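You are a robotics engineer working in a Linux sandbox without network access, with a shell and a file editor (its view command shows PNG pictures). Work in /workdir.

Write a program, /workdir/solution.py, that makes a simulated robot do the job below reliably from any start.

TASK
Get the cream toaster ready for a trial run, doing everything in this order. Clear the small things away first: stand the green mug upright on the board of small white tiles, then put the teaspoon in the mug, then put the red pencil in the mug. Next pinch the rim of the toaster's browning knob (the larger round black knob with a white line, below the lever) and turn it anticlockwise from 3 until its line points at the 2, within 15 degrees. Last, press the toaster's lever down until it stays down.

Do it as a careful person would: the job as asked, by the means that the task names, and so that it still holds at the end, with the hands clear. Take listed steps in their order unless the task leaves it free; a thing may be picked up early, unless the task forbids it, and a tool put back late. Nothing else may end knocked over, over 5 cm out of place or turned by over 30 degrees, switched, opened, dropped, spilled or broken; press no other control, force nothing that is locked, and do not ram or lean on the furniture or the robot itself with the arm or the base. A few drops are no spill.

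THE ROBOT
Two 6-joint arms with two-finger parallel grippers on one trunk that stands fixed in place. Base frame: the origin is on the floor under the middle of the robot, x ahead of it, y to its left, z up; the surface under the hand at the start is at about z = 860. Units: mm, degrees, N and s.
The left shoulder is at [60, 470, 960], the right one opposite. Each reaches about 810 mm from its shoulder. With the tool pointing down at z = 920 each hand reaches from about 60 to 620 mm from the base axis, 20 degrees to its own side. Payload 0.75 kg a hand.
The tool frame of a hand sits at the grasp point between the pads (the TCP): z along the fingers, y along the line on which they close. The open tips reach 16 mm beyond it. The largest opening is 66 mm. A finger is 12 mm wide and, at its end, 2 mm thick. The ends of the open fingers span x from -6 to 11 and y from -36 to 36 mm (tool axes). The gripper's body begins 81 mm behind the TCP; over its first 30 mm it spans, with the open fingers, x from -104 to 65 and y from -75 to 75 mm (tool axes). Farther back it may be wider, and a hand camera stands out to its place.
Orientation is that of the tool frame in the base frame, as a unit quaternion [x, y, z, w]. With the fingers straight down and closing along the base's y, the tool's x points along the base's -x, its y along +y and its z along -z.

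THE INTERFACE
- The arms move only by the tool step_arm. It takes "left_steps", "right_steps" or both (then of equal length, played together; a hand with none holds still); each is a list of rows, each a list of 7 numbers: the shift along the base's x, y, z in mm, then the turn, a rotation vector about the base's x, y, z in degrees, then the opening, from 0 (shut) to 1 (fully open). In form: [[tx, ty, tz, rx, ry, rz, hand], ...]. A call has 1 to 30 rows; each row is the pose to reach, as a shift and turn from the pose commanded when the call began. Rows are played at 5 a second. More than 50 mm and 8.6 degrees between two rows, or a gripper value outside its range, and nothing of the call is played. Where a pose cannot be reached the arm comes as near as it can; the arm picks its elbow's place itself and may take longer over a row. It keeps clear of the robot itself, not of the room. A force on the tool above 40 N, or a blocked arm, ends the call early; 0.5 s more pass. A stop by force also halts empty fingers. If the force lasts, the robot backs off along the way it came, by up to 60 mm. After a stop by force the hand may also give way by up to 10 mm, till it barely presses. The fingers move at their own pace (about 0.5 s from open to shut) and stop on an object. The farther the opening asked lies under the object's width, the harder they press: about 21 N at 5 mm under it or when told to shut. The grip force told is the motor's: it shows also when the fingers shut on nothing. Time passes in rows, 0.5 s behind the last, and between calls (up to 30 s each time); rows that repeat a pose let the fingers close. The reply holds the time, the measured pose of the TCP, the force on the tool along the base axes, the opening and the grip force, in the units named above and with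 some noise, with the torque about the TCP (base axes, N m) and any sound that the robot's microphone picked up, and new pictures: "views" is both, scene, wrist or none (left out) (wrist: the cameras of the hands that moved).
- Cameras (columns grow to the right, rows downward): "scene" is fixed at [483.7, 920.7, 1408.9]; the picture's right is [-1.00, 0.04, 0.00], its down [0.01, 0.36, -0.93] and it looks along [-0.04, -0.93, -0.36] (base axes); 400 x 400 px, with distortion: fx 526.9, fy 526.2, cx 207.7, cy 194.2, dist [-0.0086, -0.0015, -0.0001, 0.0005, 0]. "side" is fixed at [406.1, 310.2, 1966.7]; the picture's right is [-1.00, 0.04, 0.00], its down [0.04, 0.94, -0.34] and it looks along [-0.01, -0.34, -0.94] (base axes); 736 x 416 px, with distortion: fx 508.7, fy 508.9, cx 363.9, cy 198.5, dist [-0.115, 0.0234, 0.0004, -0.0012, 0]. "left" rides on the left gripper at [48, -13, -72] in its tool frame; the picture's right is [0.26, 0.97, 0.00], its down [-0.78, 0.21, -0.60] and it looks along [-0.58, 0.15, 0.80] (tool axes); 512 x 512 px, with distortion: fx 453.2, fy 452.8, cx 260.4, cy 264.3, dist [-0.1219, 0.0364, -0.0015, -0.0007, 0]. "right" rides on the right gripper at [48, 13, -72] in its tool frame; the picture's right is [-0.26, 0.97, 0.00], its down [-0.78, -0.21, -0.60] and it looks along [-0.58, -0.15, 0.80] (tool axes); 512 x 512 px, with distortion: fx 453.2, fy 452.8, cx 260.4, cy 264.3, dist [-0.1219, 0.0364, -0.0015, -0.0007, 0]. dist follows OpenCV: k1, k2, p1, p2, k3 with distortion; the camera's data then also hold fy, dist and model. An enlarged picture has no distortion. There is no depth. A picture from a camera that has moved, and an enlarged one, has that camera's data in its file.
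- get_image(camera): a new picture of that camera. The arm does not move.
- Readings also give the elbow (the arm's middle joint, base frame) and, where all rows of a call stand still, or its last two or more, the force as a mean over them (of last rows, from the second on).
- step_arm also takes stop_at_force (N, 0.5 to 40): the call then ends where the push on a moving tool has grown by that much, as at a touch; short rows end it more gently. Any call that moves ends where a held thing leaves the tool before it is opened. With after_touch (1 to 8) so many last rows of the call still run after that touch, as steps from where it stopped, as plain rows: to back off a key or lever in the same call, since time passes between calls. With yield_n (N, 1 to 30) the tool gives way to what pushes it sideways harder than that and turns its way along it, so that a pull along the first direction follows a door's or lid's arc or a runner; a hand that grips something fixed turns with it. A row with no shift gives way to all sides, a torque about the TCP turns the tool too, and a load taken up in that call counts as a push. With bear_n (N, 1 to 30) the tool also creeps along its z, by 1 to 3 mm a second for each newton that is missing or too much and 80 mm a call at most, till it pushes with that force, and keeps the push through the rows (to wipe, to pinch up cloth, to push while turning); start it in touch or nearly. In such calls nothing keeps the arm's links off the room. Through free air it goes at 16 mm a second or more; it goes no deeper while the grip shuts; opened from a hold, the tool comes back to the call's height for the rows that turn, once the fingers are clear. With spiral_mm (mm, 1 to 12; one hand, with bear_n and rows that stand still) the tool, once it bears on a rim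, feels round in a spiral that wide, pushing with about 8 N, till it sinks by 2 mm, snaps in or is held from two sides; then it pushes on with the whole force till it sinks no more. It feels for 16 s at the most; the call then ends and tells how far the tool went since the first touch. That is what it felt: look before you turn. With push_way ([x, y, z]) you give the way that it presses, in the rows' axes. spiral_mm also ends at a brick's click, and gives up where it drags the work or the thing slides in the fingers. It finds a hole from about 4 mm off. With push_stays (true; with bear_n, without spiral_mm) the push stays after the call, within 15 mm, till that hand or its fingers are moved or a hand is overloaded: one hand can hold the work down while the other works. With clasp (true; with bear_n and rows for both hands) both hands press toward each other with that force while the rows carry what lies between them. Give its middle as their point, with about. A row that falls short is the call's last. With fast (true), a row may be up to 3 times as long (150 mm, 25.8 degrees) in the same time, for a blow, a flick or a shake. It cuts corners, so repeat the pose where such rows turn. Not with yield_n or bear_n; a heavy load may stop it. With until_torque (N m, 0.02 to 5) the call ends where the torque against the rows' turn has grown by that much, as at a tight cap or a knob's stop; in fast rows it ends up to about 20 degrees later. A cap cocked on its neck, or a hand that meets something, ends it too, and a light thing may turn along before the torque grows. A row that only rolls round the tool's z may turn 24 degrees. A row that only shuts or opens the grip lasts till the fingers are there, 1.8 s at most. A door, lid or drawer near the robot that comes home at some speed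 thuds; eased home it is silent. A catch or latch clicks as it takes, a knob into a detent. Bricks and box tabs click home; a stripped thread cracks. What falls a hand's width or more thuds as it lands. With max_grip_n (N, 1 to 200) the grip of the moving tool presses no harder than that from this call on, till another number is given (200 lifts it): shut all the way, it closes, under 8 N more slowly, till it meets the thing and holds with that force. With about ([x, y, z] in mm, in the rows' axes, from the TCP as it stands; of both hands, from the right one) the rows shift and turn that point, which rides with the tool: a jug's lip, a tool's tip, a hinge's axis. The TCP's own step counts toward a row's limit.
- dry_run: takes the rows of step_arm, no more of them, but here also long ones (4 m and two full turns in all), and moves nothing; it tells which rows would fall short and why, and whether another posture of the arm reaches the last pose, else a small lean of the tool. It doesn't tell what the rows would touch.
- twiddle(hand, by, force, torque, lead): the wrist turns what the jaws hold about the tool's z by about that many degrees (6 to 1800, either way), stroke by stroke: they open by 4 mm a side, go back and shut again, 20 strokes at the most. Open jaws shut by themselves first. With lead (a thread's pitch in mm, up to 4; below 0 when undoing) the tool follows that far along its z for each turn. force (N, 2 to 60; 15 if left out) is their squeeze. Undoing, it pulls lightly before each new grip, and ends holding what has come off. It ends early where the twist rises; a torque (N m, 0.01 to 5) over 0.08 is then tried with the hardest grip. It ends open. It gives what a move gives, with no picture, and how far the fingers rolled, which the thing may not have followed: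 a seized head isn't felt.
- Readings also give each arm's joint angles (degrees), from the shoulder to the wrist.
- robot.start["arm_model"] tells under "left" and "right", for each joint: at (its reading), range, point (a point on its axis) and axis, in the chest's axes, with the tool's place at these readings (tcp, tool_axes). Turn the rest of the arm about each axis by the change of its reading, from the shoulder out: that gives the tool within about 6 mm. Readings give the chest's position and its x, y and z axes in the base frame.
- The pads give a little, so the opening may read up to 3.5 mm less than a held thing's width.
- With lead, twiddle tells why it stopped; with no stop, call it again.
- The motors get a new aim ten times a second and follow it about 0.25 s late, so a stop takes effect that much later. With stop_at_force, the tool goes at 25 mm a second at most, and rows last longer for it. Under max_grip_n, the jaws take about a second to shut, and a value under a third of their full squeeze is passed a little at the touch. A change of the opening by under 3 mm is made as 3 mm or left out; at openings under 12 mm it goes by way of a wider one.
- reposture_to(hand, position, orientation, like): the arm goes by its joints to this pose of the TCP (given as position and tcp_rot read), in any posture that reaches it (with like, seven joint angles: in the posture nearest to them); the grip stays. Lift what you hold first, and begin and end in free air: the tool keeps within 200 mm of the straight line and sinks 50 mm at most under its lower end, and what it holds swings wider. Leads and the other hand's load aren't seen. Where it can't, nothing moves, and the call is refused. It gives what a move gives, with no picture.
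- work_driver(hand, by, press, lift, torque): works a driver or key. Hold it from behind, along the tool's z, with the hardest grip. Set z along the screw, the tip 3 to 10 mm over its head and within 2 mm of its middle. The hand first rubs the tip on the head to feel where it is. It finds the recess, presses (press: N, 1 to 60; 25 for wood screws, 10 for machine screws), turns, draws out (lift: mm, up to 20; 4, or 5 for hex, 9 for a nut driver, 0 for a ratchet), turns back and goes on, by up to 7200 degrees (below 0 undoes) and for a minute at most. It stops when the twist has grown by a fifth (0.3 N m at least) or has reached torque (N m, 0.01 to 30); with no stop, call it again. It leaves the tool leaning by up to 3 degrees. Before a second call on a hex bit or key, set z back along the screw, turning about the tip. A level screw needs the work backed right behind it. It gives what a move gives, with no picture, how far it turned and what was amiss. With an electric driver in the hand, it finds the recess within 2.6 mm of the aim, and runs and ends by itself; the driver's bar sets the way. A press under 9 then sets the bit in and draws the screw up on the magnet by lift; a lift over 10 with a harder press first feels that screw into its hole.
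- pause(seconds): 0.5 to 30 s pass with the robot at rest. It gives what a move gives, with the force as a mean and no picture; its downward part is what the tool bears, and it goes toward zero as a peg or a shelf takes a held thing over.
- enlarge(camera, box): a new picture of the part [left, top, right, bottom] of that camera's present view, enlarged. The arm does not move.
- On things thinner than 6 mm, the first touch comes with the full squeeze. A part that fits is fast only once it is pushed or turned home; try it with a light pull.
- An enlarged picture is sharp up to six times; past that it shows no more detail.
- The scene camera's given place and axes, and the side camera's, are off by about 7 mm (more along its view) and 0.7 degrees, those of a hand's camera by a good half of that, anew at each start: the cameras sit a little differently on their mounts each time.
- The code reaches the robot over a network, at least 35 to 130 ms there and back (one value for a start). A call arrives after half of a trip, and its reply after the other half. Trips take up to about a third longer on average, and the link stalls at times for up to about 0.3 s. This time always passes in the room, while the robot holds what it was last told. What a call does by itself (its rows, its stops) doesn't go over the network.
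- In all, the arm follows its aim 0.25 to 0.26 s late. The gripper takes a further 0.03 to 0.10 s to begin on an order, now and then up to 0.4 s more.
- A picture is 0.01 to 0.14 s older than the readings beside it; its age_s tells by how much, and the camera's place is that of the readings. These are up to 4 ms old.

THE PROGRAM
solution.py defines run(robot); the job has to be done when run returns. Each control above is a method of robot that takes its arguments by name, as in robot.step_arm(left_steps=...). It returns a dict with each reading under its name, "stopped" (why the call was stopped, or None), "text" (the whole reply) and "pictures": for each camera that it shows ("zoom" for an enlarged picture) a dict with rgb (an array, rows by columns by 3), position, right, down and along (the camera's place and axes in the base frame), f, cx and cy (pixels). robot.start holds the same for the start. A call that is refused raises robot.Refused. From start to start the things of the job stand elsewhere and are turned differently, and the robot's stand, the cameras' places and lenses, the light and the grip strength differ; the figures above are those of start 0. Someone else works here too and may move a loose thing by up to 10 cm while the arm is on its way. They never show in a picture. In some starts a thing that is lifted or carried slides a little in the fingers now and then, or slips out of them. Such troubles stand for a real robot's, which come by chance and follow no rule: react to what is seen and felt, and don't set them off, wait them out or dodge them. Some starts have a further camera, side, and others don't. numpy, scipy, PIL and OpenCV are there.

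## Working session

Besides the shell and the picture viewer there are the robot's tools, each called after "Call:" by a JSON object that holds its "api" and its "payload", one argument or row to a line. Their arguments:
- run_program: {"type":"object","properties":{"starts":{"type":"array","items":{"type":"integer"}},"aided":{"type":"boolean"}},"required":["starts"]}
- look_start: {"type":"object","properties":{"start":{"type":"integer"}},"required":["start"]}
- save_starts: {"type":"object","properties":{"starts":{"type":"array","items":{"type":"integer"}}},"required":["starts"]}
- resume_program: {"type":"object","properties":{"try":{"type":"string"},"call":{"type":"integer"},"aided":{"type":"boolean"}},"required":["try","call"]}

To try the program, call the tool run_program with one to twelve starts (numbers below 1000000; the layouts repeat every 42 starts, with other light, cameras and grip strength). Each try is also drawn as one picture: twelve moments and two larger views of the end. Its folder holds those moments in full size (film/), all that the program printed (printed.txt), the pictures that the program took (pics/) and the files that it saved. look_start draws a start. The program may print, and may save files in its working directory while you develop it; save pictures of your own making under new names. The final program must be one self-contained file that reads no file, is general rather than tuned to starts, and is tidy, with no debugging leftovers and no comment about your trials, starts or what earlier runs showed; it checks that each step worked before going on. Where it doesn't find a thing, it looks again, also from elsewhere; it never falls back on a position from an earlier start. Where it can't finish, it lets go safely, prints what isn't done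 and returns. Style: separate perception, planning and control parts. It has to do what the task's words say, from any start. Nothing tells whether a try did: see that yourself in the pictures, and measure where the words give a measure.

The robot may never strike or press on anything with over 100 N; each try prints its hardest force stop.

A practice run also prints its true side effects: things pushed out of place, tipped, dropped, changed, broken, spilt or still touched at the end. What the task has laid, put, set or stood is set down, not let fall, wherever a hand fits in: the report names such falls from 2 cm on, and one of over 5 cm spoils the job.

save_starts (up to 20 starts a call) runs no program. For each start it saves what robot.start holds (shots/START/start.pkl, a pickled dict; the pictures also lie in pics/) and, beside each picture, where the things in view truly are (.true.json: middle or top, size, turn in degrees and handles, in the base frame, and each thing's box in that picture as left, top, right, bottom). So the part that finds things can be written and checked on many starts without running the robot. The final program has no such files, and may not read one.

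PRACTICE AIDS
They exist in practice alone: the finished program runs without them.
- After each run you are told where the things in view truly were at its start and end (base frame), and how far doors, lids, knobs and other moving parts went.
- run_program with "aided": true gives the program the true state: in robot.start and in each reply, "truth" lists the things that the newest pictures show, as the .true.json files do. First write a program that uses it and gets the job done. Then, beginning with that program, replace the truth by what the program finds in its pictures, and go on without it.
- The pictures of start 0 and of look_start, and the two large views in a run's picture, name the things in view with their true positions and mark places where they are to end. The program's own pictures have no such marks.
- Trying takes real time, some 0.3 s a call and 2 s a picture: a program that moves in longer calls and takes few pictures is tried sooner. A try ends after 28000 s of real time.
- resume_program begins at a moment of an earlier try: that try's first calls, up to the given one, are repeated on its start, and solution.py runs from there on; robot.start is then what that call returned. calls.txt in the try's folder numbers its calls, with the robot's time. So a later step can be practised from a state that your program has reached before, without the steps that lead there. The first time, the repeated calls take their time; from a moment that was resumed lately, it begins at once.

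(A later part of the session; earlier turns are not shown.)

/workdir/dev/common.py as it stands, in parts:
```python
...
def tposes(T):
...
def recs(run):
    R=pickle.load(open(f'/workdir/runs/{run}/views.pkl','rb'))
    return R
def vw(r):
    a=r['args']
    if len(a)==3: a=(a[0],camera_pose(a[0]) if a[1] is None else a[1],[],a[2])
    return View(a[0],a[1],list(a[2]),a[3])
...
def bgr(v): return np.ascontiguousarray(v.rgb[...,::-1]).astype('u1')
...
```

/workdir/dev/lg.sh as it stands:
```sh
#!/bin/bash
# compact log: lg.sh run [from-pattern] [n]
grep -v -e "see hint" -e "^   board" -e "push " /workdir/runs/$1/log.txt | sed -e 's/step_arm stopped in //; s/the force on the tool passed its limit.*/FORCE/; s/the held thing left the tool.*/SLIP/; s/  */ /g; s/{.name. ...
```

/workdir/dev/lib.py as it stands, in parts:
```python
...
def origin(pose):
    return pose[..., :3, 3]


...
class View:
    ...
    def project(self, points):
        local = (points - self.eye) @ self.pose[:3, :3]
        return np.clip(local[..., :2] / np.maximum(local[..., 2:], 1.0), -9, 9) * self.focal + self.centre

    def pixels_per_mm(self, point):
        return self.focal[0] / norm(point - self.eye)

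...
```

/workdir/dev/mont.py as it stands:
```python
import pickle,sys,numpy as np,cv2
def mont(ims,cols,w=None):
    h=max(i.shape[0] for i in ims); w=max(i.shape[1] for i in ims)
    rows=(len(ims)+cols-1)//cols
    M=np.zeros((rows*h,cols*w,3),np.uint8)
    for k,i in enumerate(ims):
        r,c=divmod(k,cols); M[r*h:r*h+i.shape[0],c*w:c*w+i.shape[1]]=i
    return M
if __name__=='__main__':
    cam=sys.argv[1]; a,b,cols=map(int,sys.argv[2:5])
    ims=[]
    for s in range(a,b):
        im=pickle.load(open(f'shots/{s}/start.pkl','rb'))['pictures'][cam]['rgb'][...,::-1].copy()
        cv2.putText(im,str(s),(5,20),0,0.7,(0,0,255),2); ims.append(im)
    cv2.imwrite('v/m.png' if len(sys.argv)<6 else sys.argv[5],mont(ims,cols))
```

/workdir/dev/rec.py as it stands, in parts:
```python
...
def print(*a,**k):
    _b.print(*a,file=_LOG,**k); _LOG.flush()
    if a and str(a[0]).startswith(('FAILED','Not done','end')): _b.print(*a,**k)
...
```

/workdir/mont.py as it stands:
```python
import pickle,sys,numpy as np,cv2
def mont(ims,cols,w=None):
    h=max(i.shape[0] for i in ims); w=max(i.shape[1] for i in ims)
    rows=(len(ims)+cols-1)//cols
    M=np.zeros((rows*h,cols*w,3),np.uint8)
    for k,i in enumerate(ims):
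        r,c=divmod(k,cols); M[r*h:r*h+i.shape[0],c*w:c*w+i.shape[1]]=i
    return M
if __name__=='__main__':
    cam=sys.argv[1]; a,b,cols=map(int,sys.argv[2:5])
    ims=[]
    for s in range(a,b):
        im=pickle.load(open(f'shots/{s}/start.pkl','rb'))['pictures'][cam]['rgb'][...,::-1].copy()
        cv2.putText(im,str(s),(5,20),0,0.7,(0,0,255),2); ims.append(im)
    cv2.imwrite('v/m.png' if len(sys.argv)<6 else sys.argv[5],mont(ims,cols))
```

Call:
{"api": "run_program", "payload": {
  "starts": [96,97,98,99,100,101,102,103,104,105,106,107],
  "aided": true
}}

```text
start 96: the program ran to its end; ended at 518 s after 235 calls; force stops 0; side effects: none; picture: runs/036_start96/film.png
truly, at the start (base frame, mm): mug middle [634.0, 171.0, 907.0], turned 87.0 degrees; tile sample board middle [420.0, 306.0, 871.0], turned -90.0 degrees; teaspoon middle [384.0, 81.0, 867.0], turned 94.0 degrees; pencil middle [475.0, -4.0, 864.0], turned -99.0 degrees; toaster browning dial middle [552.0, -24.0, 898.0], turned to 100.0 degrees (shut 0.0, open 250.0); toaster lever middle [661.0, 6.0, 986.0], slid to -0.0 (shut 0.0, open 76.0)
truly, at the end (base frame, mm): mug middle [437.0, 315.0, 930.0], turned 35.0 degrees; tile sample board middle [420.0, 306.0, 871.0], turned -90.0 degrees; teaspoon middle [429.0, 287.0, 952.0], turned 106.0 degrees; pencil middle [506.0, 414.0, 886.0], turned -98.0 degrees; toaster browning dial middle [552.0, -24.0, 898.0], turned to 100.0 degrees (shut 0.0, open 250.0); toaster lever middle [661.0, 6.0, 986.0], slid to -0.0 (shut 0.0, open 76.0); marked panel middle [413.0, 616.0, 875.0], turned -87.0 degrees
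truly, parts that move: toaster browning dial turns from 0 (shut) to 250 (open) degrees: 100 at the start, 100 to 100 on the way, 100 at the end; toaster lever slides from 0 (shut) to 76 (open) mm: -0 at the start, -0 to -0 on the way, -0 at the end; toaster cancel button slides from 0 (shut) to 2 (open) mm: -0 at the start, -0 to -0 on the way, -0 at the end; vacuum lifter plunger slides from 0 (shut) to 20 (open) mm: -0 at the start, -0 to -0 on the way, -0 at the end
FAILED
end 235 517.5

start 97: the program ran to its end; ended at 325 s after 152 calls; force stops 0; side effects: none; picture: runs/036_start97/film.png
truly, at the start (base frame, mm): mug middle [559.0, 97.0, 907.0], turned -163.0 degrees; tile sample board middle [378.0, 241.0, 871.0], turned -87.0 degrees; teaspoon middle [339.0, -12.0, 867.0], turned -145.0 degrees; pencil middle [416.0, -235.0, 864.0], turned 145.0 degrees; toaster browning dial middle [551.0, -92.0, 898.0], turned to 100.0 degrees (shut 0.0, open 250.0); toaster lever middle [661.0, -62.0, 986.0], slid to -0.0 (shut 0.0, open 76.0); marked panel middle [420.0, 528.0, 875.0], turned -90.0 degrees; toaster cancel button middle [555.0, -32.0, 898.0], slid to -0.0 (shut 0.0, open 2.0); sanding block middle [620.0, 490.0, 875.0], turned -90.0 degrees
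truly, at the end (base frame, mm): mug middle [371.0, 257.0, 930.0], turned 102.0 degrees; tile sample board middle [378.0, 241.0, 871.0], turned -87.0 degrees; teaspoon middle [400.0, 238.0, 955.0], turned 157.0 degrees; pencil middle [374.0, 220.0, 961.0], turned -93.0 degrees; toaster browning dial middle [552.0, -93.0, 898.0], turned to 50.0 degrees (shut 0.0, open 250.0); toaster lever middle [661.0, -63.0, 911.0], slid to 75.4 (shut 0.0, open 76.0); marked panel middle [420.0, 528.0, 875.0], turned -90.0 degrees
truly, parts that move: toaster browning dial turns from 0 (shut) to 250 (open) degrees: 100 at the start, 49.9 to 100 on the way, 50 at the end; toaster lever slides from 0 (shut) to 76 (open) mm: -0 at the start, -0 to 76 on the way, 75.4 at the end; toaster cancel button slides from 0 (shut) to 2 (open) mm: -0 at the start, -0 to -0 on the way, -0 at the end; vacuum lifter plunger slides from 0 (shut) to 20 (open) mm: -0 at the start, -0 to -0 on the way, -0 at the end; vacuum release button slides from 0 (shut) to 4 (open) mm: -0 at the start, -0 to -0 on the way, -0 at the end
end 152 325.3

start 98: the program ran to its end; ended at 488 s after 223 calls; force stops 0; side effects: none; picture: runs/036_start98/film.png
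truly, at the start (base frame, mm): mug middle [665.0, 204.0, 907.0], turned -101.0 degrees; tile sample board middle [372.0, 335.0, 871.0], turned 94.0 degrees; teaspoon middle [335.0, 94.0, 867.0], turned -176.0 degrees; pencil middle [544.0, -130.0, 864.0], turned 4.0 degrees; toaster browning dial middle [552.0, 5.0, 898.0], turned to 100.0 degrees (shut 0.0, open 250.0); toaster lever middle [661.0, 35.0, 986.0], slid to -0.0 (shut 0.0, open 76.0)
truly, at the end (base frame, mm): mug middle [354.0, 324.0, 930.0], turned -166.0 degrees; tile sample board middle [372.0, 335.0, 871.0], turned 94.0 degrees; teaspoon middle [384.0, 306.0, 956.0], turned 126.0 degrees; pencil middle [385.0, 342.0, 961.0], turned 30.0 degrees; toaster browning dial middle [551.0, 7.0, 898.0], turned to 49.7 degrees (shut 0.0, open 250.0); toaster lever middle [661.0, 36.0, 911.0], slid to 75.4 (shut 0.0, open 76.0); marked panel middle [420.0, 625.0, 875.0], turned -90.0 degrees
truly, parts that move: toaster browning dial turns from 0 (shut) to 250 (open) degrees: 100 at the start, 49.6 to 100 on the way, 49.7 at the end; toaster lever slides from 0 (shut) to 76 (open) mm: -0 at the start, -0 to 76 on the way, 75.4 at the end; toaster cancel button slides from 0 (shut) to 2 (open) mm: -0 at the start, -0 to -0 on the way, -0 at the end; vacuum lifter plunger slides from 0 (shut) to 20 (open) mm: -0 at the start, -0 to -0 on the way, -0 at the end; vacuum release button slides from 0 (shut) to 4 (open) mm: -0 at the start, -0 to -0 on the way, -0 at the end
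end 223 487.9

start 99: the program ran to its end; ended at 754 s after 293 calls; force stops 0; side effects: none; picture: runs/036_start99/film.png
truly, at the start (base frame, mm): mug middle [636.0, 111.0, 907.0], turned 165.0 degrees; tile sample board middle [384.0, 250.0, 871.0], turned -90.0 degrees; teaspoon middle [343.0, -7.0, 867.0], turned -76.0 degrees; pencil middle [484.0, -121.0, 864.0], turned 103.0 degrees; toaster browning dial middle [515.0, -80.0, 898.0], turned to 100.0 degrees (shut 0.0, open 250.0); toaster lever middle [625.0, -50.0, 986.0], slid to -0.0 (shut 0.0, open 76.0); marked panel middle [384.0, 540.0, 875.0], turned -90.0 degrees; MDF panel middle [384.0, 830.0, 875.0], turned -90.0 degrees; toaster cancel button middle [519.0, -20.0, 898.0], slid to -0.0 (shut 0.0, open 2.0)
truly, at the end (base frame, mm): mug middle [385.0, 273.0, 930.0], turned 73.0 degrees; tile sample board middle [384.0, 250.0, 871.0], turned -90.0 degrees; teaspoon middle [362.0, 269.0, 954.0], turned -25.0 degrees; pencil middle [410.0, 34.0, 864.0], turned -108.0 degrees; toaster browning dial middle [515.0, -80.0, 898.0], turned to 100.0 degrees (shut 0.0, open 250.0); toaster lever middle [625.0, -50.0, 986.0], slid to -0.0 (shut 0.0, open 76.0); marked panel middle [384.0, 540.0, 875.0], turned -90.0 degrees
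truly, parts that move: toaster browning dial turns from 0 (shut) to 250 (open) degrees: 100 at the start, 100 to 100 on the way, 100 at the end; toaster lever slides from 0 (shut) to 76 (open) mm: -0 at the start, -0 to -0 on the way, -0 at the end; toaster cancel button slides from 0 (shut) to 2 (open) mm: -0 at the start, -0 to -0 on the way, -0 at the end; vacuum lifter plunger slides from 0 (shut) to 20 (open) mm: -0 at the start, -0 to -0 on the way, -0 at the end; vacuum release button slides from 0 (shut) to 4 (open) mm: -0 at the start, -0 to -0 on the way, -0 at the end
FAILED
end 293 754.2

start 100: the program ran to its end; ended at 375 s after 173 calls; force stops 0; side effects: none; picture: runs/036_start100/film.png
truly, at the start (base frame, mm): mug middle [619.0, 94.0, 907.0], turned 15.0 degrees; tile sample board middle [371.0, 248.0, 871.0], turned 6.0 degrees; teaspoon middle [414.0, 27.0, 867.0], turned 133.0 degrees; pencil middle [458.0, -196.0, 864.0], turned -82.0 degrees; toaster browning dial middle [552.0, -109.0, 898.0], turned to 100.0 degrees (shut 0.0, open 250.0); toaster lever middle [661.0, -79.0, 986.0], slid to -0.0 (shut 0.0, open 76.0); marked panel middle [420.0, 511.0, 875.0], turned -90.0 degrees; toaster cancel button middle [555.0, -49.0, 898.0], slid to -0.0 (shut 0.0, open 2.0)
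truly, at the end (base frame, mm): mug middle [382.0, 228.0, 930.0], turned -49.0 degrees; tile sample board middle [371.0, 248.0, 871.0], turned 6.0 degrees; teaspoon middle [356.0, 227.0, 952.0], turned 40.0 degrees; pencil middle [366.0, 223.0, 961.0], turned -101.0 degrees; toaster browning dial middle [552.0, -108.0, 898.0], turned to 50.0 degrees (shut 0.0, open 250.0); toaster lever middle [661.0, -79.0, 911.0], slid to 75.4 (shut 0.0, open 76.0); marked panel middle [420.0, 511.0, 875.0], turned -90.0 degrees; MDF panel middle [420.0, 801.0, 875.0], turned -90.0 degrees
truly, parts that move: toaster browning dial turns from 0 (shut) to 250 (open) degrees: 100 at the start, 48 to 100 on the way, 50 at the end; toaster lever slides from 0 (shut) to 76 (open) mm: -0 at the start, -0 to 75.7 on the way, 75.4 at the end; toaster cancel button slides from 0 (shut) to 2 (open) mm: -0 at the start, -0 to -0 on the way, -0 at the end; vacuum lifter plunger slides from 0 (shut) to 20 (open) mm: -0 at the start, -0 to -0 on the way, -0 at the end; vacuum release button slides from 0 (shut) to 4 (open) mm: -0 at the start, -0 to -0 on the way, -0 at the end
end 173 374.6

start 101: the program ran to its end; ended at 339 s after 163 calls; force stops 0; side effects: none; picture: runs/036_start101/film.png
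truly, at the start (base frame, mm): mug middle [610.0, 110.0, 907.0], turned 28.0 degrees; tile sample board middle [384.0, 250.0, 871.0], turned -90.0 degrees; teaspoon middle [328.0, 33.0, 867.0], turned 59.0 degrees; pencil middle [481.0, -182.0, 864.0], turned 15.0 degrees; toaster browning dial middle [516.0, -80.0, 898.0], turned to 100.0 degrees (shut 0.0, open 250.0); toaster lever middle [625.0, -50.0, 986.0], slid to -0.0 (shut 0.0, open 76.0); marked panel middle [384.0, 540.0, 875.0], turned -90.0 degrees; sanding block middle [620.0, 540.0, 875.0], turned -90.0 degrees
truly, at the end (base frame, mm): mug middle [396.0, 226.0, 930.0], turned -36.0 degrees; tile sample board middle [384.0, 250.0, 871.0], turned -90.0 degrees; teaspoon middle [401.0, 253.0, 956.0], turned -145.0 degrees; pencil middle [379.0, 219.0, 960.0], turned 88.0 degrees; toaster browning dial middle [515.0, -81.0, 898.0], turned to 49.6 degrees (shut 0.0, open 250.0); toaster lever middle [625.0, -50.0, 911.0], slid to 75.4 (shut 0.0, open 76.0); marked panel middle [384.0, 540.0, 875.0], turned -90.0 degrees
truly, parts that move: toaster browning dial turns from 0 (shut) to 250 (open) degrees: 100 at the start, 49.4 to 100 on the way, 49.6 at the end; toaster lever slides from 0 (shut) to 76 (open) mm: -0 at the start, -0 to 76 on the way, 75.4 at the end; toaster cancel button slides from 0 (shut) to 2 (open) mm: -0 at the start, -0 to -0 on the way, -0 at the end; vacuum lifter plunger slides from 0 (shut) to 20 (open) mm: -0 at the start, -0 to -0 on the way, -0 at the end; vacuum release button slides from 0 (shut) to 4 (open) mm: -0 at the start, -0 to -0 on the way, -0 at the end
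end 163 338.9

start 102: the program ran to its end; ended at 381 s after 175 calls; force stops 0; side effects: none; picture: runs/036_start102/film.png
truly, at the start (base frame, mm): mug middle [613.0, 149.0, 907.0], turned -1.0 degrees; tile sample board middle [380.0, 250.0, 871.0], turned -90.0 degrees; teaspoon middle [344.0, -4.0, 867.0], turned -91.0 degrees; pencil middle [455.0, -239.0, 864.0], turned 76.0 degrees; toaster browning dial middle [512.0, -80.0, 898.0], turned to 100.0 degrees (shut 0.0, open 250.0); toaster lever middle [621.0, -50.0, 986.0], slid to -0.0 (shut 0.0, open 76.0); marked panel middle [380.0, 540.0, 875.0], turned -90.0 degrees; MDF panel middle [380.0, 830.0, 875.0], turned -90.0 degrees; toaster cancel button middle [515.0, -20.0, 898.0], slid to -0.0 (shut 0.0, open 2.0)
truly, at the end (base frame, mm): mug middle [391.0, 235.0, 930.0], turned -52.0 degrees; tile sample board middle [380.0, 250.0, 871.0], turned -90.0 degrees; teaspoon middle [380.0, 229.0, 953.0], turned 86.0 degrees; pencil middle [392.0, 235.0, 960.0], turned 119.0 degrees; toaster browning dial middle [511.0, -81.0, 898.0], turned to 50.1 degrees (shut 0.0, open 250.0); toaster lever middle [621.0, -50.0, 911.0], slid to 75.4 (shut 0.0, open 76.0); marked panel middle [380.0, 540.0, 875.0], turned -90.0 degrees
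truly, parts that move: toaster browning dial turns from 0 (shut) to 250 (open) degrees: 100 at the start, 50.1 to 100.1 on the way, 50.1 at the end; toaster lever slides from 0 (shut) to 76 (open) mm: -0 at the start, -0 to 76 on the way, 75.4 at the end; toaster cancel button slides from 0 (shut) to 2 (open) mm: -0 at the start, -0 to -0 on the way, -0 at the end; vacuum lifter plunger slides from 0 (shut) to 20 (open) mm: -0 at the start, -0 to -0 on the way, -0 at the end; vacuum release button slides from 0 (shut) to 4 (open) mm: -0 at the start, -0 to -0 on the way, -0 at the end
end 175 381.1

start 103: the program ran to its end; ended at 340 s after 153 calls; force stops 0; side effects: none; picture: runs/036_start103/film.png
truly, at the start (base frame, mm): mug middle [617.0, 168.0, 907.0], turned 27.0 degrees; tile sample board middle [387.0, 226.0, 871.0], turned -90.0 degrees; teaspoon middle [375.0, 48.0, 867.0], turned 19.0 degrees; pencil middle [363.0, -145.0, 864.0], turned 14.0 degrees; toaster browning dial middle [514.0, -30.0, 898.0], turned to 100.0 degrees (shut 0.0, open 250.0); toaster lever middle [623.0, 0.0, 986.0], slid to -0.0 (shut 0.0, open 76.0); grout sponge middle [582.0, 300.0, 876.0]
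truly, at the end (base frame, mm): mug middle [404.0, 218.0, 930.0], turned -21.0 degrees; tile sample board middle [387.0, 226.0, 871.0], turned -90.0 degrees; teaspoon middle [389.0, 202.0, 954.0], turned 99.0 degrees; pencil middle [381.0, 207.0, 960.0], turned 79.0 degrees; toaster browning dial middle [513.0, -30.0, 898.0], turned to 50.2 degrees (shut 0.0, open 250.0); toaster lever middle [623.0, 0.0, 911.0], slid to 75.4 (shut 0.0, open 76.0); marked panel middle [382.0, 590.0, 875.0], turned -90.0 degrees; MDF panel middle [382.0, 880.0, 875.0], turned -90.0 degrees
truly, parts that move: toaster browning dial turns from 0 (shut) to 250 (open) degrees: 100 at the start, 50.2 to 100.6 on the way, 50.2 at the end; toaster lever slides from 0 (shut) to 76 (open) mm: -0 at the start, -0 to 76 on the way, 75.4 at the end; toaster cancel button slides from 0 (shut) to 2 (open) mm: -0 at the start, -0 to -0 on the way, -0 at the end; vacuum lifter plunger slides from 0 (shut) to 20 (open) mm: -0 at the start, -0 to -0 on the way, -0 at the end; vacuum release button slides from 0 (shut) to 4 (open) mm: -0 at the start, -0 to -0 on the way, -0 at the end
end 153 340.1

start 104: the program ran to its end; ended at 507 s after 247 calls; force stops 0; side effects: none; picture: runs/036_start104/film.png
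truly, at the start (base frame, mm): mug middle [613.0, 183.0, 907.0], turned 24.0 degrees; tile sample board middle [372.0, 286.0, 871.0], turned 0.0 degrees; teaspoon middle [429.0, -7.0, 867.0], turned -125.0 degrees; pencil middle [360.0, -137.0, 864.0], turned 34.0 degrees; toaster browning dial middle [552.0, -20.0, 898.0], turned to 100.0 degrees (shut 0.0, open 250.0); toaster lever middle [661.0, 10.0, 986.0], slid to -0.0 (shut 0.0, open 76.0); toaster cancel button middle [555.0, 40.0, 898.0], slid to -0.0 (shut 0.0, open 2.0)
truly, at the end (base frame, mm): mug middle [389.0, 269.0, 930.0], turned -31.0 degrees; tile sample board middle [372.0, 286.0, 871.0], turned 0.0 degrees; teaspoon middle [383.0, 255.0, 955.0], turned 132.0 degrees; pencil middle [391.0, 286.0, 961.0], turned 17.0 degrees; toaster browning dial middle [551.0, -21.0, 898.0], turned to 49.5 degrees (shut 0.0, open 250.0); toaster lever middle [661.0, 9.0, 911.0], slid to 75.4 (shut 0.0, open 76.0); marked panel middle [420.0, 600.0, 875.0], turned -90.0 degrees
truly, parts that move: toaster browning dial turns from 0 (shut) to 250 (open) degrees: 100 at the start, 49.3 to 100.7 on the way, 49.5 at the end; toaster lever slides from 0 (shut) to 76 (open) mm: -0 at the start, -0 to 76 on the way, 75.4 at the end; toaster cancel button slides from 0 (shut) to 2 (open) mm: -0 at the start, -0 to -0 on the way, -0 at the end; vacuum lifter plunger slides from 0 (shut) to 20 (open) mm: -0 at the start, -0 to -0 on the way, -0 at the end
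end 247 507.2

start 105: the program ran to its end; ended at 482 s after 233 calls; force stops 0; side effects: none; picture: runs/036_start105/film.png
truly, at the start (base frame, mm): mug middle [648.0, 122.0, 907.0], turned 169.0 degrees; tile sample board middle [410.0, 272.0, 871.0], turned 95.0 degrees; teaspoon middle [406.0, 36.0, 867.0], turned 150.0 degrees; pencil middle [494.0, -209.0, 864.0], turned 41.0 degrees; toaster browning dial middle [573.0, -80.0, 898.0], turned to 100.0 degrees (shut 0.0, open 250.0); toaster lever middle [682.0, -50.0, 986.0], slid to -0.0 (shut 0.0, open 76.0); marked panel middle [441.0, 540.0, 875.0], turned -90.0 degrees; MDF panel middle [441.0, 830.0, 875.0], turned -90.0 degrees
truly, at the end (base frame, mm): mug middle [414.0, 290.0, 930.0], turned 75.0 degrees; tile sample board middle [410.0, 272.0, 871.0], turned 95.0 degrees; teaspoon middle [419.0, 249.0, 956.0], turned 121.0 degrees; pencil middle [408.0, 272.0, 975.0], turned -122.0 degrees; toaster browning dial middle [572.0, -81.0, 898.0], turned to 49.6 degrees (shut 0.0, open 250.0); toaster lever middle [682.0, -50.0, 911.0], slid to 75.4 (shut 0.0, open 76.0); marked panel middle [441.0, 540.0, 875.0], turned -90.0 degrees
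truly, parts that move: toaster browning dial turns from 0 (shut) to 250 (open) degrees: 100 at the start, 49.3 to 100.5 on the way, 49.6 at the end; toaster lever slides from 0 (shut) to 76 (open) mm: -0 at the start, -0 to 76 on the way, 75.4 at the end; toaster cancel button slides from 0 (shut) to 2 (open) mm: -0 at the start, -0 to -0 on the way, -0 at the end; vacuum lifter plunger slides from 0 (shut) to 20 (open) mm: -0 at the start, -0 to -0 on the way, -0 at the end; vacuum release button slides from 0 (shut) to 4 (open) mm: -0 at the start, -0 to -0 on the way, -0 at the end
end 233 481.6

start 106: the program ran to its end; ended at 453 s after 207 calls; force stops 0; side effects: none; picture: runs/036_start106/film.png
truly, at the start (base frame, mm): mug middle [643.0, 125.0, 907.0], turned -146.0 degrees; tile sample board middle [401.0, 289.0, 871.0], turned 10.0 degrees; teaspoon middle [444.0, 7.0, 867.0], turned 103.0 degrees; pencil middle [405.0, -221.0, 864.0], turned -152.0 degrees; toaster browning dial middle [551.0, -69.0, 898.0], turned to 100.0 degrees (shut 0.0, open 250.0); toaster lever middle [661.0, -39.0, 986.0], slid to -0.0 (shut 0.0, open 76.0); toaster cancel button middle [555.0, -9.0, 898.0], slid to -0.0 (shut 0.0, open 2.0)
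truly, at the end (base frame, mm): mug middle [410.0, 272.0, 930.0], turned -75.0 degrees; tile sample board middle [401.0, 289.0, 871.0], turned 10.0 degrees; teaspoon middle [424.0, 303.0, 954.0], turned -146.0 degrees; pencil middle [423.0, 286.0, 960.0], turned 160.0 degrees; toaster browning dial middle [551.0, -70.0, 898.0], turned to 49.8 degrees (shut 0.0, open 250.0); toaster lever middle [661.0, -40.0, 911.0], slid to 75.4 (shut 0.0, open 76.0); marked panel middle [420.0, 551.0, 875.0], turned -90.0 degrees; MDF panel middle [420.0, 841.0, 875.0], turned -90.0 degrees
truly, parts that move: toaster browning dial turns from 0 (shut) to 250 (open) degrees: 100 at the start, 49.7 to 100.7 on the way, 49.8 at the end; toaster lever slides from 0 (shut) to 76 (open) mm: -0 at the start, -0 to 75.7 on the way, 75.4 at the end; toaster cancel button slides from 0 (shut) to 2 (open) mm: -0 at the start, -0 to -0 on the way, -0 at the end; vacuum lifter plunger slides from 0 (shut) to 20 (open) mm: -0 at the start, -0 to -0 on the way, -0 at the end; vacuum release button slides from 0 (shut) to 4 (open) mm: -0 at the start, -0 to -0 on the way, -0 at the end
end 207 453.0

start 107: the program ran to its end; ended at 417 s after 198 calls; force stops 0; side effects: none; picture: runs/036_start107/film.png
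truly, at the start (base frame, mm): mug middle [737.0, 170.0, 907.0], turned 10.0 degrees; tile sample board middle [470.0, 305.0, 871.0], turned -90.0 degrees; teaspoon middle [395.0, 102.0, 867.0], turned 91.0 degrees; pencil middle [475.0, -206.0, 864.0], turned 22.0 degrees; toaster browning dial middle [602.0, -25.0, 898.0], turned to 100.0 degrees (shut 0.0, open 250.0); toaster lever middle [711.0, 5.0, 986.0], slid to -0.0 (shut 0.0, open 76.0); marked panel middle [470.0, 595.0, 875.0], turned -90.0 degrees; MDF panel middle [470.0, 885.0, 875.0], turned -90.0 degrees
truly, at the end (base frame, mm): mug middle [481.0, 277.0, 930.0], turned -38.0 degrees; tile sample board middle [470.0, 305.0, 871.0], turned -90.0 degrees; teaspoon middle [478.0, 308.0, 955.0], turned -115.0 degrees; pencil middle [481.0, 275.0, 961.0], turned -37.0 degrees; toaster browning dial middle [601.0, -26.0, 898.0], turned to 50.2 degrees (shut 0.0, open 250.0); toaster lever middle [710.0, 4.0, 911.0], slid to 75.4 (shut 0.0, open 76.0); marked panel middle [470.0, 595.0, 875.0], turned -90.0 degrees
truly, parts that move: toaster browning dial turns from 0 (shut) to 250 (open) degrees: 100 at the start, 50.2 to 100.2 on the way, 50.2 at the end; toaster lever slides from 0 (shut) to 76 (open) mm: -0 at the start, -0 to 75.8 on the way, 75.4 at the end; toaster cancel button slides from 0 (shut) to 2 (open) mm: -0 at the start, -0 to -0 on the way, -0 at the end; vacuum lifter plunger slides from 0 (shut) to 20 (open) mm: -0 at the start, -0 to -0 on the way, -0 at the end; vacuum release button slides from 0 (shut) to 4 (open) mm: -0 at the start, -0 to -0 on the way, -0 at the end
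end 198 417.1
```

```bash
cd /workdir; dev/lg.sh 036_start96 "==" 90 | grep -v "^ eased"; echo ======; dev/lg.sh 036_start99 "putting the pencil" 70 | grep -v "^ eased"
```

```text
== getting the bearings 0 0
 misfits [0.5 0.6 0.9 0.8 0.9 0.7 1. 0.7 0.8 0.5]
== finding the toaster 29 87.6
 see toaster v11r 0.63 d365 el54 [-3.2 -3.8 0. -0.6]
== standing the mug on the tile board 31 93.0
 see mug v12l 0.84 d302 el68 [-0.4 -2.9 0. -2.6]
 plan carry the mug left 48 tilt 36 lean 0 [ 26. 40. 58. 25. 54. 136.]
 see rim mug v13l 0.91 d233 el81 [ 0.3 -4.5 0. -2.6]
 width 6.5
 f(-16.0,0.9,-17.6) f(-12.0,1.8,-15.8) f(-8.0,8.4,-7.4) f(-4.0,1.7,-5.7) f(0.0,1.6,-4.1) f(4.0,1.7,-2.4)
 see mug v14l 0.77 d325 el62 [ 2.2 -2.3 0. -1.9]
== putting the teaspoon in the mug 60 143.4
 see spoon v15l 0.93 d248 el73 [ 0.5 -3.4 0. -1.2]
 plan put the spoon in the mug left 33 tilt 0 lean 0 [ 53. 43. 59. -0. 78. 146.]
 f(3.0,3.3,1.3) f(7.0,0.1,1.4)
 width 7.5
 see confirm mug v17s 0.71 d771 el41 [ 4.9 -7. 0. 5.7]
 see mug v18l 0.76 d344 el61 [ 2.3 -2.6 0. -3.8]
 inside spoon 1.0 True
== putting the pencil in the mug 80 182.0
 see pencil v19l 0.94 d272 el82 [-0.5 -8.7 0. -0.1]
 plan shift the pencil right 83 tilt 31 lean 0 [ 43. 34. 80. 18. 38. -53.]
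 plan shift the pencil right 83 tilt 31 lean 0 [ 43. 34. 80. 18. 38. -53.]
 f(3.0,0.1,-0.5) f(7.0,0.1,-0.4)
 MOVED pencil [475.0, -4.0, 864.0] [482.0, -3.0, 864.0] calls 98 99 tilt 72 hands [243.1, 607.1, 1182.5] [463.3, -31.0, 883.8]
 width 0.0
Setback: the fingers did not get hold of the pencil.
 MOVED pencil [482.0, -3.0, 864.0] [495.0, -5.0, 864.0] calls 99 100 tilt 93 hands [243.1, 607.0, 1182.5] [463.3, -31.4, 882.3]
 see pencil v22r 0.87 d274 el76 [-2.5 -8.1 0. 0.1]
 plan shift the pencil right 86 tilt 28 lean 0 [ 46. 37. 73. -4. 42. -39.]
 plan shift the pencil right 86 tilt 28 lean 0 [ 46. 37. 73. -4. 42. -39.]
 f(3.0,2.8,-1.1) f(7.0,0.1,-0.9)
 width 0.0
Setback: the fingers did not get hold of the pencil.
 MOVED pencil [496.0, -5.0, 864.0] [483.0, -4.0, 864.0] calls 116 117 tilt 54 hands [242.1, 606.4, 1183.2] [480.2, -27.3, 885.7]
 see pencil v25r 0.96 d256 el80 [ -2.2 -10.4 0. 0.1]
 plan shift the pencil right 85 tilt 28 lean 0 [ 47. 36. 76. -3. 41. -41.]
 plan shift the pencil right 85 tilt 28 lean 0 [ 47. 36. 76. -3. 41. -41.]
 f(3.0,0.0,-0.9) f(7.0,0.3,-0.6)
 width 5.4
 f(3.0,1.4,1.8) f(7.0,0.1,1.9)
 see pencil v28r 0.96 d288 el79 [ 1.4 -7.5 0. -0.8]
 plan put the pencil in the mug left 28 tilt 20 lean 0 [ 45. 24. 95. 8. 42. -20.]
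 f(3.0,3.7,0.3) f(7.0,0.2,0.5)
 MOVED pencil [432.0, 62.0, 864.0] [427.0, 58.0, 864.0] calls 155 156 tilt 99 hands [401.7, 99.4, 876.3] [252.8, -610.6, 1187.2]
 width 5.4
 see confirm mug v30s 0.72 d771 el41 [ 4.3 -5.8 0. 0.6]
 see mug v31l 0.70 d291 el67 [ 1.5 -3.5 0. -4.5]
 inside pencil 0.0 False
 inside pencil 0.0 False
 inside pencil 0.0 False
 see pencil v34l 0.00 d328 el56 [-216.3 -357.2 0. -34.9]
 see pencil v35l 0.00 d315 el55 [-176.3 -508.5 0. -34.9]
 see pencil v37l 0.96 d267 el72 [-2.8 -5.9 22. -0.5]
 plan draw the pencil out left 96 tilt 15 lean 0 [ 4. 29. 80. 16. 70. 2.]
 MOVED pencil [498.0, 380.0, 886.0] [501.0, 403.0, 886.0] calls 183 184 tilt 10 hands [535.9, 477.6, 959.0] [251.5, -609.7, 1188.2]
 see pencil v38l 0.89 d278 el73 [ 0.7 -7.9 22. -0.4]
 see pencil v39l 0.91 d277 el81 [-0.1 -9.8 22. -0.3]
 plan draw the pencil out left 113 tilt 25 lean 0 [-6. 20. 98. 28. 55. 8.]
 MOVED marked panel [420.0, 596.0, 875.0] [416.0, 607.0, 875.0] calls 195 196 tilt 0 hands [472.9, 521.5, 950.7] [251.1, -609.7, 1188.3]
 see pencil v40l 0.86 d266 el79 [ 5.2 10.9 22. -0.2]
 see pencil v41l 0.94 d265 el72 [ 0.9 -9.7 22. -0.2]
Setback: no hand can reach to put the pencil in the mug.
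 see mug v42l 0.75 d300 el68 [ 3.1 -2.5 0. -5. ]
 inside pencil 0.0 False
 inside pencil 0.0 False
 inside pencil 0.0 False
 see pencil v45l 0.92 d314 el61 [ 1.7 -9. 22. 0. ]
 plan draw the pencil out left 108 tilt 15 lean 0 [-2. 20. 95. 15. 57. 28.]
 MOVED marked panel [416.0, 607.0, 875.0] [413.0, 616.0, 875.0] calls 216 217 tilt 0 hands [467.2, 516.7, 960.0] [251.0, -609.6, 1188.5]
 see pencil v46l 0.96 d297 el63 [ 0.7 -12.1 22. -0. ]
 plan draw the pencil out left 93 tilt 15 lean 0 [ -2. 28. 82. 12. 80. 139.]
 see pencil v47l 0.95 d277 el81 [ 1.8 -7.7 22. 0.2]
Setback: no hand can reach to put the pencil in the mug.
 see mug v48l 0.54 d311 el73 [ 3.5 -2.8 0. -0.1]
 inside pencil 0.0 False
 inside pencil 0.0 False
 inside pencil 0.0 False
FAILED
end 235 517.5
======
== putting the pencil in the mug 77 197.9
 see pencil v19r 0.95 d279 el84 [-4.7 -2.5 0. -1.2]
 plan shift the pencil right 69 tilt 30 lean 0 [26. 35. 79. 33. 62. 89.]
 plan shift the pencil right 69 tilt 30 lean 0 [26. 35. 79. 33. 62. 89.]
 f(3.0,1.1,-0.5) f(7.0,0.1,-0.3)
 width 6.0
 f(3.0,0.9,-0.0) f(7.0,0.1,0.1)
 see pencil v22r 0.96 d279 el82 [ 1.2 -7.3 0. -1.2]
 plan put the pencil in the mug left 28 tilt 20 lean 0 [ 63. 43. 62. -13. 59. 38.]
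 f(3.0,3.3,0.4) f(7.0,0.1,0.5)
 width 5.4
 see confirm mug v24s 0.72 d1375 el32 [ 4.7 -9.8 0. 162.2]
 MOVED mug [387.0, 263.0, 930.0] [385.0, 273.0, 930.0] calls 119 120 tilt 0 hands [382.7, 251.8, 1038.6] [259.9, -602.2, 1190.2]
 MOVED spoon [407.0, 255.0, 956.0] [362.0, 269.0, 954.0] calls 119 120 tilt 74 hands [382.7, 251.8, 1038.6] [259.9, -602.2, 1190.2]
 see mug v25l 0.61 d295 el65 [ 3.1 -6.1 0. 19.6]
 see mug v26l 0.44 d304 el75 [ 2.2 -7.4 0. 0.8]
 see mug v27l 0.66 d304 el67 [ 1.5 -6.8 0. -1.1]
 inside pencil 0.0 False
 inside pencil 0.0 False
 inside pencil 0.0 False
 see pencil v30l 0.14 d283 el73 [ 5. -77.9 0. -1.7]
 see pencil v31l 0.00 d350 el51 [ -38.7 -413.7 0. 71.1]
 see pencil v36r 0.10 d253 el62 [ 405.5 -362.9 0. 84.2]
 see pencil v39r 0.86 d269 el49 [ 0.6 -8.3 22. -0.8]
 plan draw the pencil out left 87 tilt 25 lean 0 [ 60. 28. 84. -27. 60. -11.]
 see pencil v40l 0.51 d305 el73 [-46.6 -52.8 0. -0.7]
 see pencil v41l 0.93 d315 el85 [-3.2 -7.4 22. -0.9]
 plan draw the pencil out right 91 tilt 35 lean 0 [ 56. 46. 56. 33. 61. -112.]
 see pencil v42r 0.54 d300 el66 [-5.1 -3.6 0. -1.2]
 see pencil v43r 0.89 d374 el71 [ 2.9 -5. 0. -1.2]
Setback: no hand can reach to put the pencil in the mug.
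 see mug v44r 0.79 d313 el54 [ 2.4 -7.4 0. -37. ]
 inside pencil 0.0 False
 inside pencil 0.0 False
 inside pencil 0.0 False
 see pencil v47l 0.91 d347 el83 [-4.7 -9.3 0. -1. ]
 plan draw the pencil out right 112 tilt 25 lean 0 [58. 45. 58. 16. 57. 5.]
 MOVED pencil [371.0, 127.0, 886.0] [381.0, 100.0, 879.0] calls 195 196 tilt 162 hands [242.6, 601.8, 1181.9] [351.5, -3.1, 935.4]
 see pencil v48r 0.81 d284 el69 [ 5.7 1.8 0. -2.9]
 see pencil v49r 0.90 d373 el77 [-0.2 -7.3 0. -1.5]
 plan draw the pencil out right 94 tilt 25 lean 0 [ 55. 48. 53. 19. 61. 132.]
 MOVED pencil [381.0, 100.0, 879.0] [404.0, 58.0, 875.0] calls 205 206 tilt 75 hands [241.6, 601.2, 1182.5] [384.3, -11.8, 934.1]
 see pencil v50r 0.92 d282 el76 [-2. -4. 0. 0.4]
Setback: no hand can reach to put the pencil in the mug.
 see mug v51l 0.75 d303 el55 [ 3.5 -5.7 0. -5.6]
 inside pencil 0.0 False
 inside pencil 0.0 False
 inside pencil 0.0 False
 see pencil v54l 0.93 d344 el78 [ -5.4 -15.1 0. -0.7]
 plan draw the pencil out right 49 tilt 25 lean 0 [ 50. 43. 62. 23. 61. -106.]
 see pencil v55r 0.44 d283 el74 [-21.7 -69. 0. 1.3]
 see pencil v56r 0.87 d281 el72 [-0.6 -2.5 0. -0.7]
 see pencil v57r 0.93 d368 el74 [ 0.2 -7.6 0. -2.4]
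 plan draw the pencil out right 52 tilt 15 lean 0 [ 52. 43. 60. 12. 68. -98.]
 MOVED pencil [405.0, 53.0, 874.0] [409.0, 45.0, 864.0] calls 240 241 tilt 180 hands [241.2, 602.2, 1183.0] [403.8, -69.8, 939.5]
 see pencil v58r 0.95 d298 el62 [ -0.6 -10.1 0. -1.1]
 see pencil v59r 0.96 d265 el75 [ -2.5 -11.4 0. -1.1]
Setback: no hand can reach to put the pencil in the mug.
 see mug v60r 0.74 d367 el60 [ 2.5 -6.4 0. -3.4]
 inside pencil 0.0 False
 inside pencil 0.0 False
 inside pencil 0.0 False
 see pencil v63l 0.95 d265 el82 [-3.8 -9.6 0. -0.9]
 plan draw the pencil out right 47 tilt 15 lean 0 [ 51. 41. 63. 12. 67. -99.]
 MOVED pencil [409.0, 45.0, 864.0] [412.0, 37.0, 864.0] calls 263 264 tilt 94 hands [243.7, 602.2, 1181.0] [403.8, -80.2, 937.2]
 see pencil v64r 0.72 d286 el65 [-0.8 -8.1 0. -1.4]
 see pencil v65r 0.95 d262 el79 [ -1.9 -10.1 0. -1.4]
```

View /workdir/runs/036_start96/film.png

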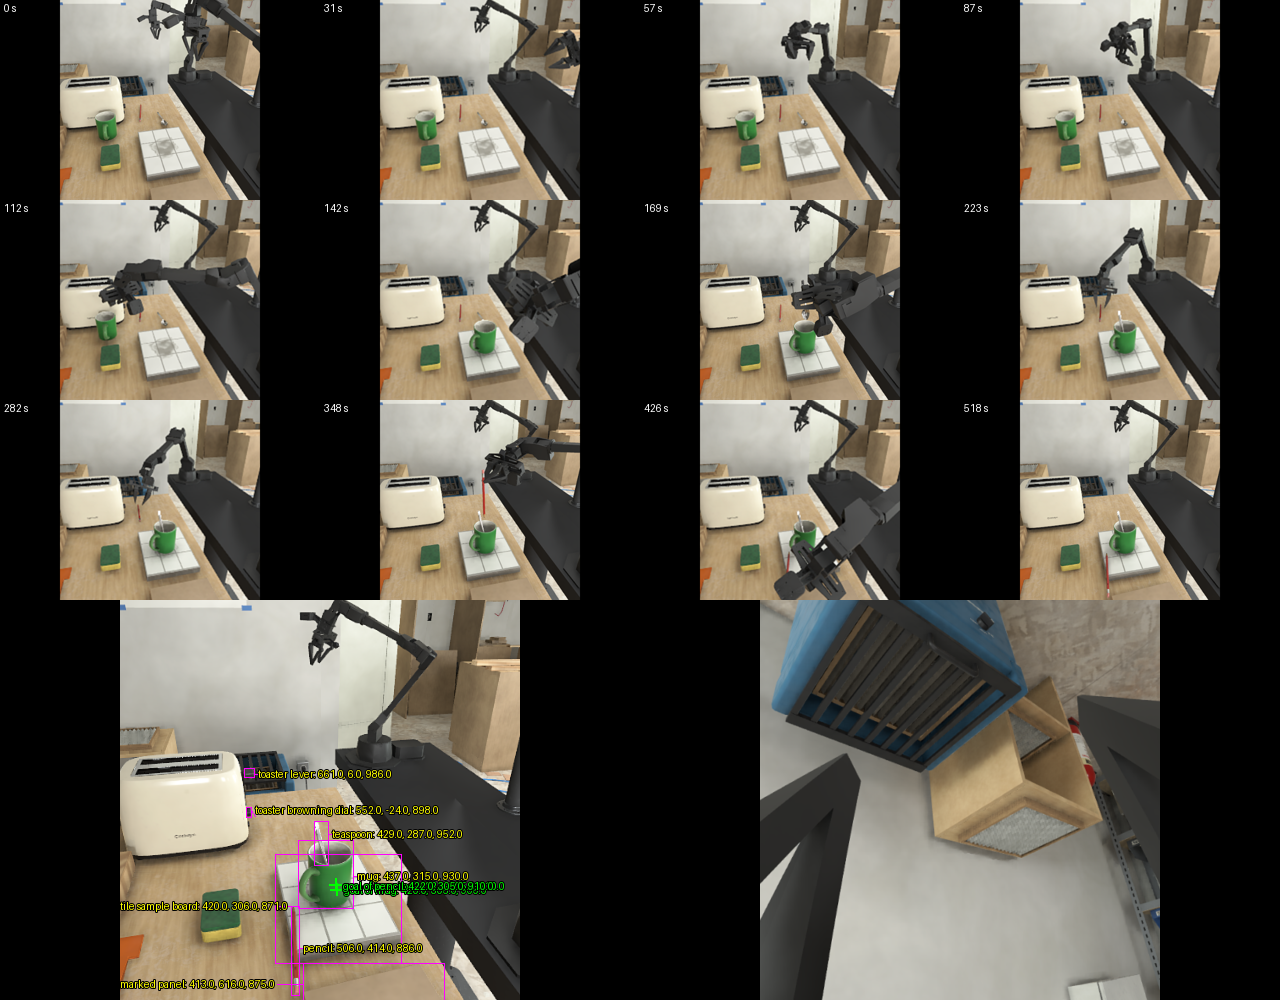

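```bash
cd /workdir/dev; python - <<'E'
from common import *
ims=[]
for run,i in(('036_start96',30),('036_start99',24)):
    R=recs(run); r=R[i]; T=r['truth']
    for k in('mug','teaspoon','pencil'): print(run,k,{a:T[k].get(a) for a in('centre','yaw','tilt','foot_top_z','n')})
    m=origin(tposes(T)['mug']); print(m)
    v=vw(r); c=v.project(m+(0,0,140)).astype(int); s=int(190*v.pixels_per_mm(m))
    im=cv2.copyMakeBorder(bgr(v),200,200,200,200,0)[c[1]+200-s:c[1]+200+s,c[0]+200-s:c[0]+200+s]
    ims.append(cv2.resize(im,(512,512),interpolation=cv2.INTER_CUBIC))
    ims.append(bgr(vw(R[i+1])))
    T=R[i+1]['truth']
    for k in('mug','teaspoon','pencil'): print('   after',k,{a:T[k].get(a) for a in('centre','yaw','tilt','foot_top_z','n')})
cv2.imwrite('../v/a.png',mont(ims,2))
E
sed -n 154,166p ../runs/036_start96/calls.txt; sed -n 112,124p ../runs/036_start99/calls.txt
```

```text
036_start96 mug {'centre': [437.0, 315.0, 930.0], 'yaw': 35.0, 'tilt': 0, 'foot_top_z': [882.0, 977.0], 'n': 163}
036_start96 teaspoon {'centre': [427.0, 286.0, 952.0], 'yaw': 102.0, 'tilt': 65, 'foot_top_z': [886.0, 1018.0], 'n': 163}
036_start96 pencil {'centre': [430.0, 307.0, 1102.0], 'yaw': -139.0, 'tilt': 90, 'foot_top_z': [1015.0, 1188.0], 'n': 163}
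[421.4 304.1 882. ]
   after mug {'centre': [437.0, 315.0, 930.0], 'yaw': 35.0, 'tilt': 0, 'foot_top_z': [882.0, 977.0], 'n': 169}
   after teaspoon {'centre': [429.0, 287.0, 952.0], 'yaw': 106.0, 'tilt': 65, 'foot_top_z': [885.0, 1019.0], 'n': 169}
   after pencil {'centre': [498.0, 380.0, 886.0], 'yaw': -156.0, 'tilt': 9, 'foot_top_z': [881.0, 891.0], 'n': 169}
036_start99 mug {'centre': [387.0, 263.0, 930.0], 'yaw': 73.0, 'tilt': 0, 'foot_top_z': [882.0, 977.0], 'n': 119}
036_start99 teaspoon {'centre': [407.0, 255.0, 956.0], 'yaw': -168.0, 'tilt': 74, 'foot_top_z': [887.0, 1025.0], 'n': 119}
036_start99 pencil {'centre': [380.0, 218.0, 1098.0], 'yaw': -86.0, 'tilt': 101, 'foot_top_z': [1013.0, 1183.0], 'n': 119}
[381.4 244.8 882. ]
   after mug {'centre': [385.0, 273.0, 930.0], 'yaw': 73.0, 'tilt': 0, 'foot_top_z': [882.0, 977.0], 'n': 125}
   after teaspoon {'centre': [362.0, 269.0, 954.0], 'yaw': -25.0, 'tilt': 74, 'foot_top_z': [884.0, 1024.0], 'n': 125}
   after pencil {'centre': [373.0, 134.0, 886.0], 'yaw': -82.0, 'tilt': 171, 'foot_top_z': [880.0, 891.0], 'n': 125}
154 334.2 s step_arm
155 335.2 s step_arm
156 336.6 s step_arm
157 338.8 s step_arm
158 344.4 s step_arm
159 345.4 s step_arm
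160 346.4 s step_arm
161 347.4 s step_arm
162 348.4 s step_arm
163 348.5 s get_image
164 352.1 s step_arm
165 353.5 s step_arm
166 355.5 s step_arm
112 278.5 s step_arm
113 279.6 s step_arm
114 280.6 s step_arm
115 281.7 s step_arm
116 283.2 s step_arm
117 285.4 s step_arm
118 292.3 s step_arm
119 292.4 s get_image
120 296.1 s step_arm
121 297.6 s step_arm
122 299.8 s step_arm
123 303.9 s step_arm
124 306.2 s step_arm
```

View /workdir/v/a.png

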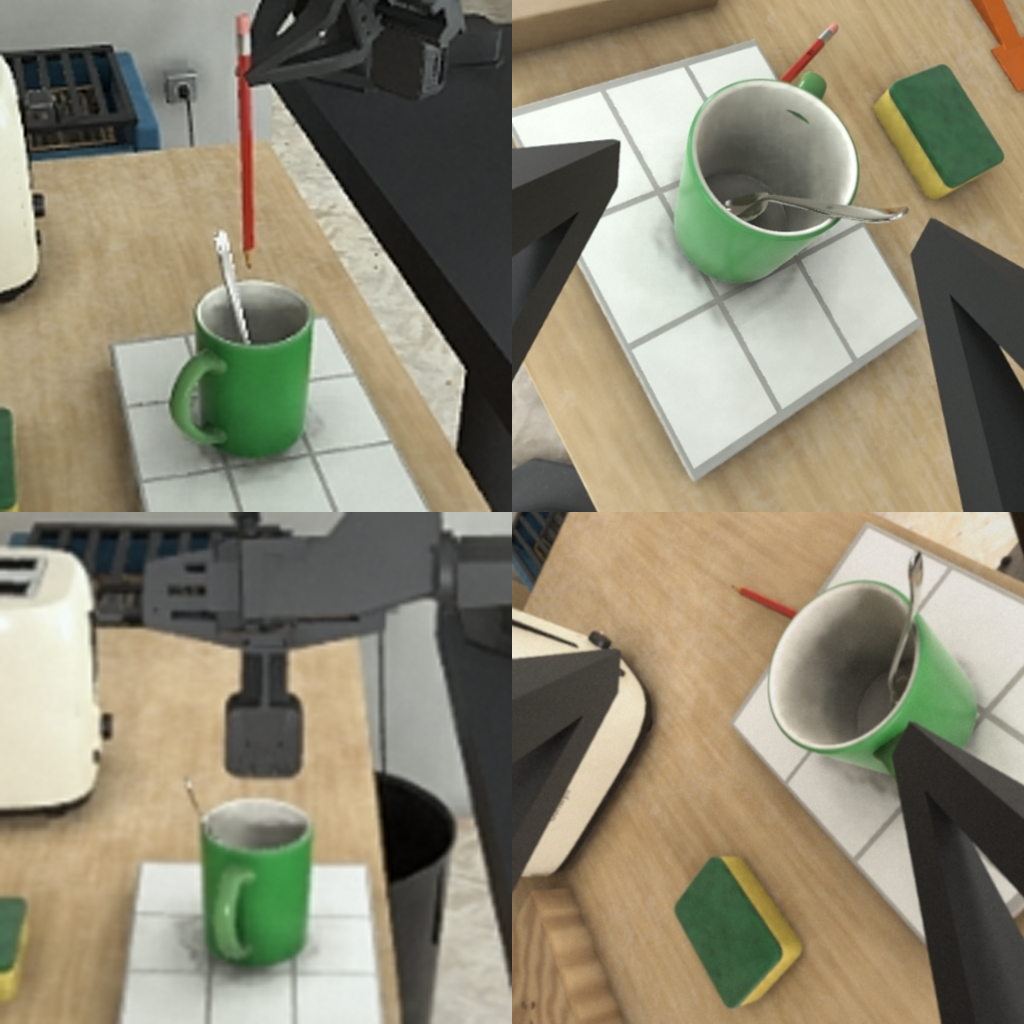

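```bash
cd /workdir; cat > solution.py <<'E'
def run(robot):
    import cv2, numpy as np
    s=robot.start
    def show(r):
        print(r.get('left_position'),r.get('left_grip_width'),[(t['name'],t['centre'],t.get('tilt'),t.get('yaw')) for t in r['truth'] if t['name'] in('pencil','teaspoon','mug')])
    a=robot.get_image(camera='scene'); show(s); b=robot.get_image(camera='left')
    r=robot.step_arm(left_steps=[[0,0,0,0,0,0,26/66]]*3,views='both'); show(r)
    ims=[a['pictures']['scene'],b['pictures']['left'],r['pictures']['scene'],r['pictures']['left']]
    ims=[cv2.resize(p['rgb'][...,::-1],(512,512),interpolation=cv2.INTER_CUBIC) for p in ims]
    cv2.imwrite('a.png',np.vstack([np.hstack(ims[:2]),np.hstack(ims[2:])]))
E
```

```text
(no output)
```

Call:
{"api": "resume_program", "payload": {
  "try": "036_start96",
  "call": 164,
  "aided": true
}}

```text
start 96: the program ran to its end; ended at 354 s after 3 calls; force stops 0; side effects: none; picture: runs/037_start96/film.png
truly, at the start (base frame, mm): mug middle [634.0, 171.0, 907.0], turned 87.0 degrees; tile sample board middle [420.0, 306.0, 871.0], turned -90.0 degrees; teaspoon middle [384.0, 81.0, 867.0], turned 94.0 degrees; pencil middle [475.0, -4.0, 864.0], turned -99.0 degrees; toaster browning dial middle [552.0, -24.0, 898.0], turned to 100.0 degrees (shut 0.0, open 250.0); toaster lever middle [661.0, 6.0, 986.0], slid to -0.0 (shut 0.0, open 76.0)
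truly, at the end (base frame, mm): mug middle [437.0, 315.0, 930.0], turned 35.0 degrees; tile sample board middle [420.0, 306.0, 871.0], turned -90.0 degrees; teaspoon middle [428.0, 286.0, 952.0], turned 105.0 degrees; pencil middle [482.0, 388.0, 886.0], turned -163.0 degrees; toaster browning dial middle [552.0, -24.0, 898.0], turned to 100.0 degrees (shut 0.0, open 250.0); toaster lever middle [661.0, 6.0, 986.0], slid to -0.0 (shut 0.0, open 76.0); grout sponge middle [620.0, 306.0, 876.0]; marked panel middle [420.0, 596.0, 875.0], turned -90.0 degrees; toaster middle [692.0, 6.0, 955.0], turned -90.0 degrees; plastic spreader middle [780.0, 404.0, 868.0], turned -90.0 degrees
truly, parts that move: toaster browning dial turns from 0 (shut) to 250 (open) degrees: 100 at the start, 100 to 100 on the way, 100 at the end; toaster lever slides from 0 (shut) to 76 (open) mm: -0 at the start, -0 to -0 on the way, -0 at the end
[426.1, 299.3, 1075.9] 5.4 [('mug', [437.0, 315.0, 930.0], 0, 35.0), ('teaspoon', [429.0, 287.0, 951.0], 65, 106.0), ('pencil', [433.0, 308.0, 1022.0], 89, -132.0)]
[422.7, 297.2, 1044.5] 26.5 [('mug', [437.0, 315.0, 930.0], 0, 35.0), ('teaspoon', [428.0, 286.0, 952.0], 65, 105.0), ('pencil', [482.0, 388.0, 886.0], 129, -163.0)]
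```

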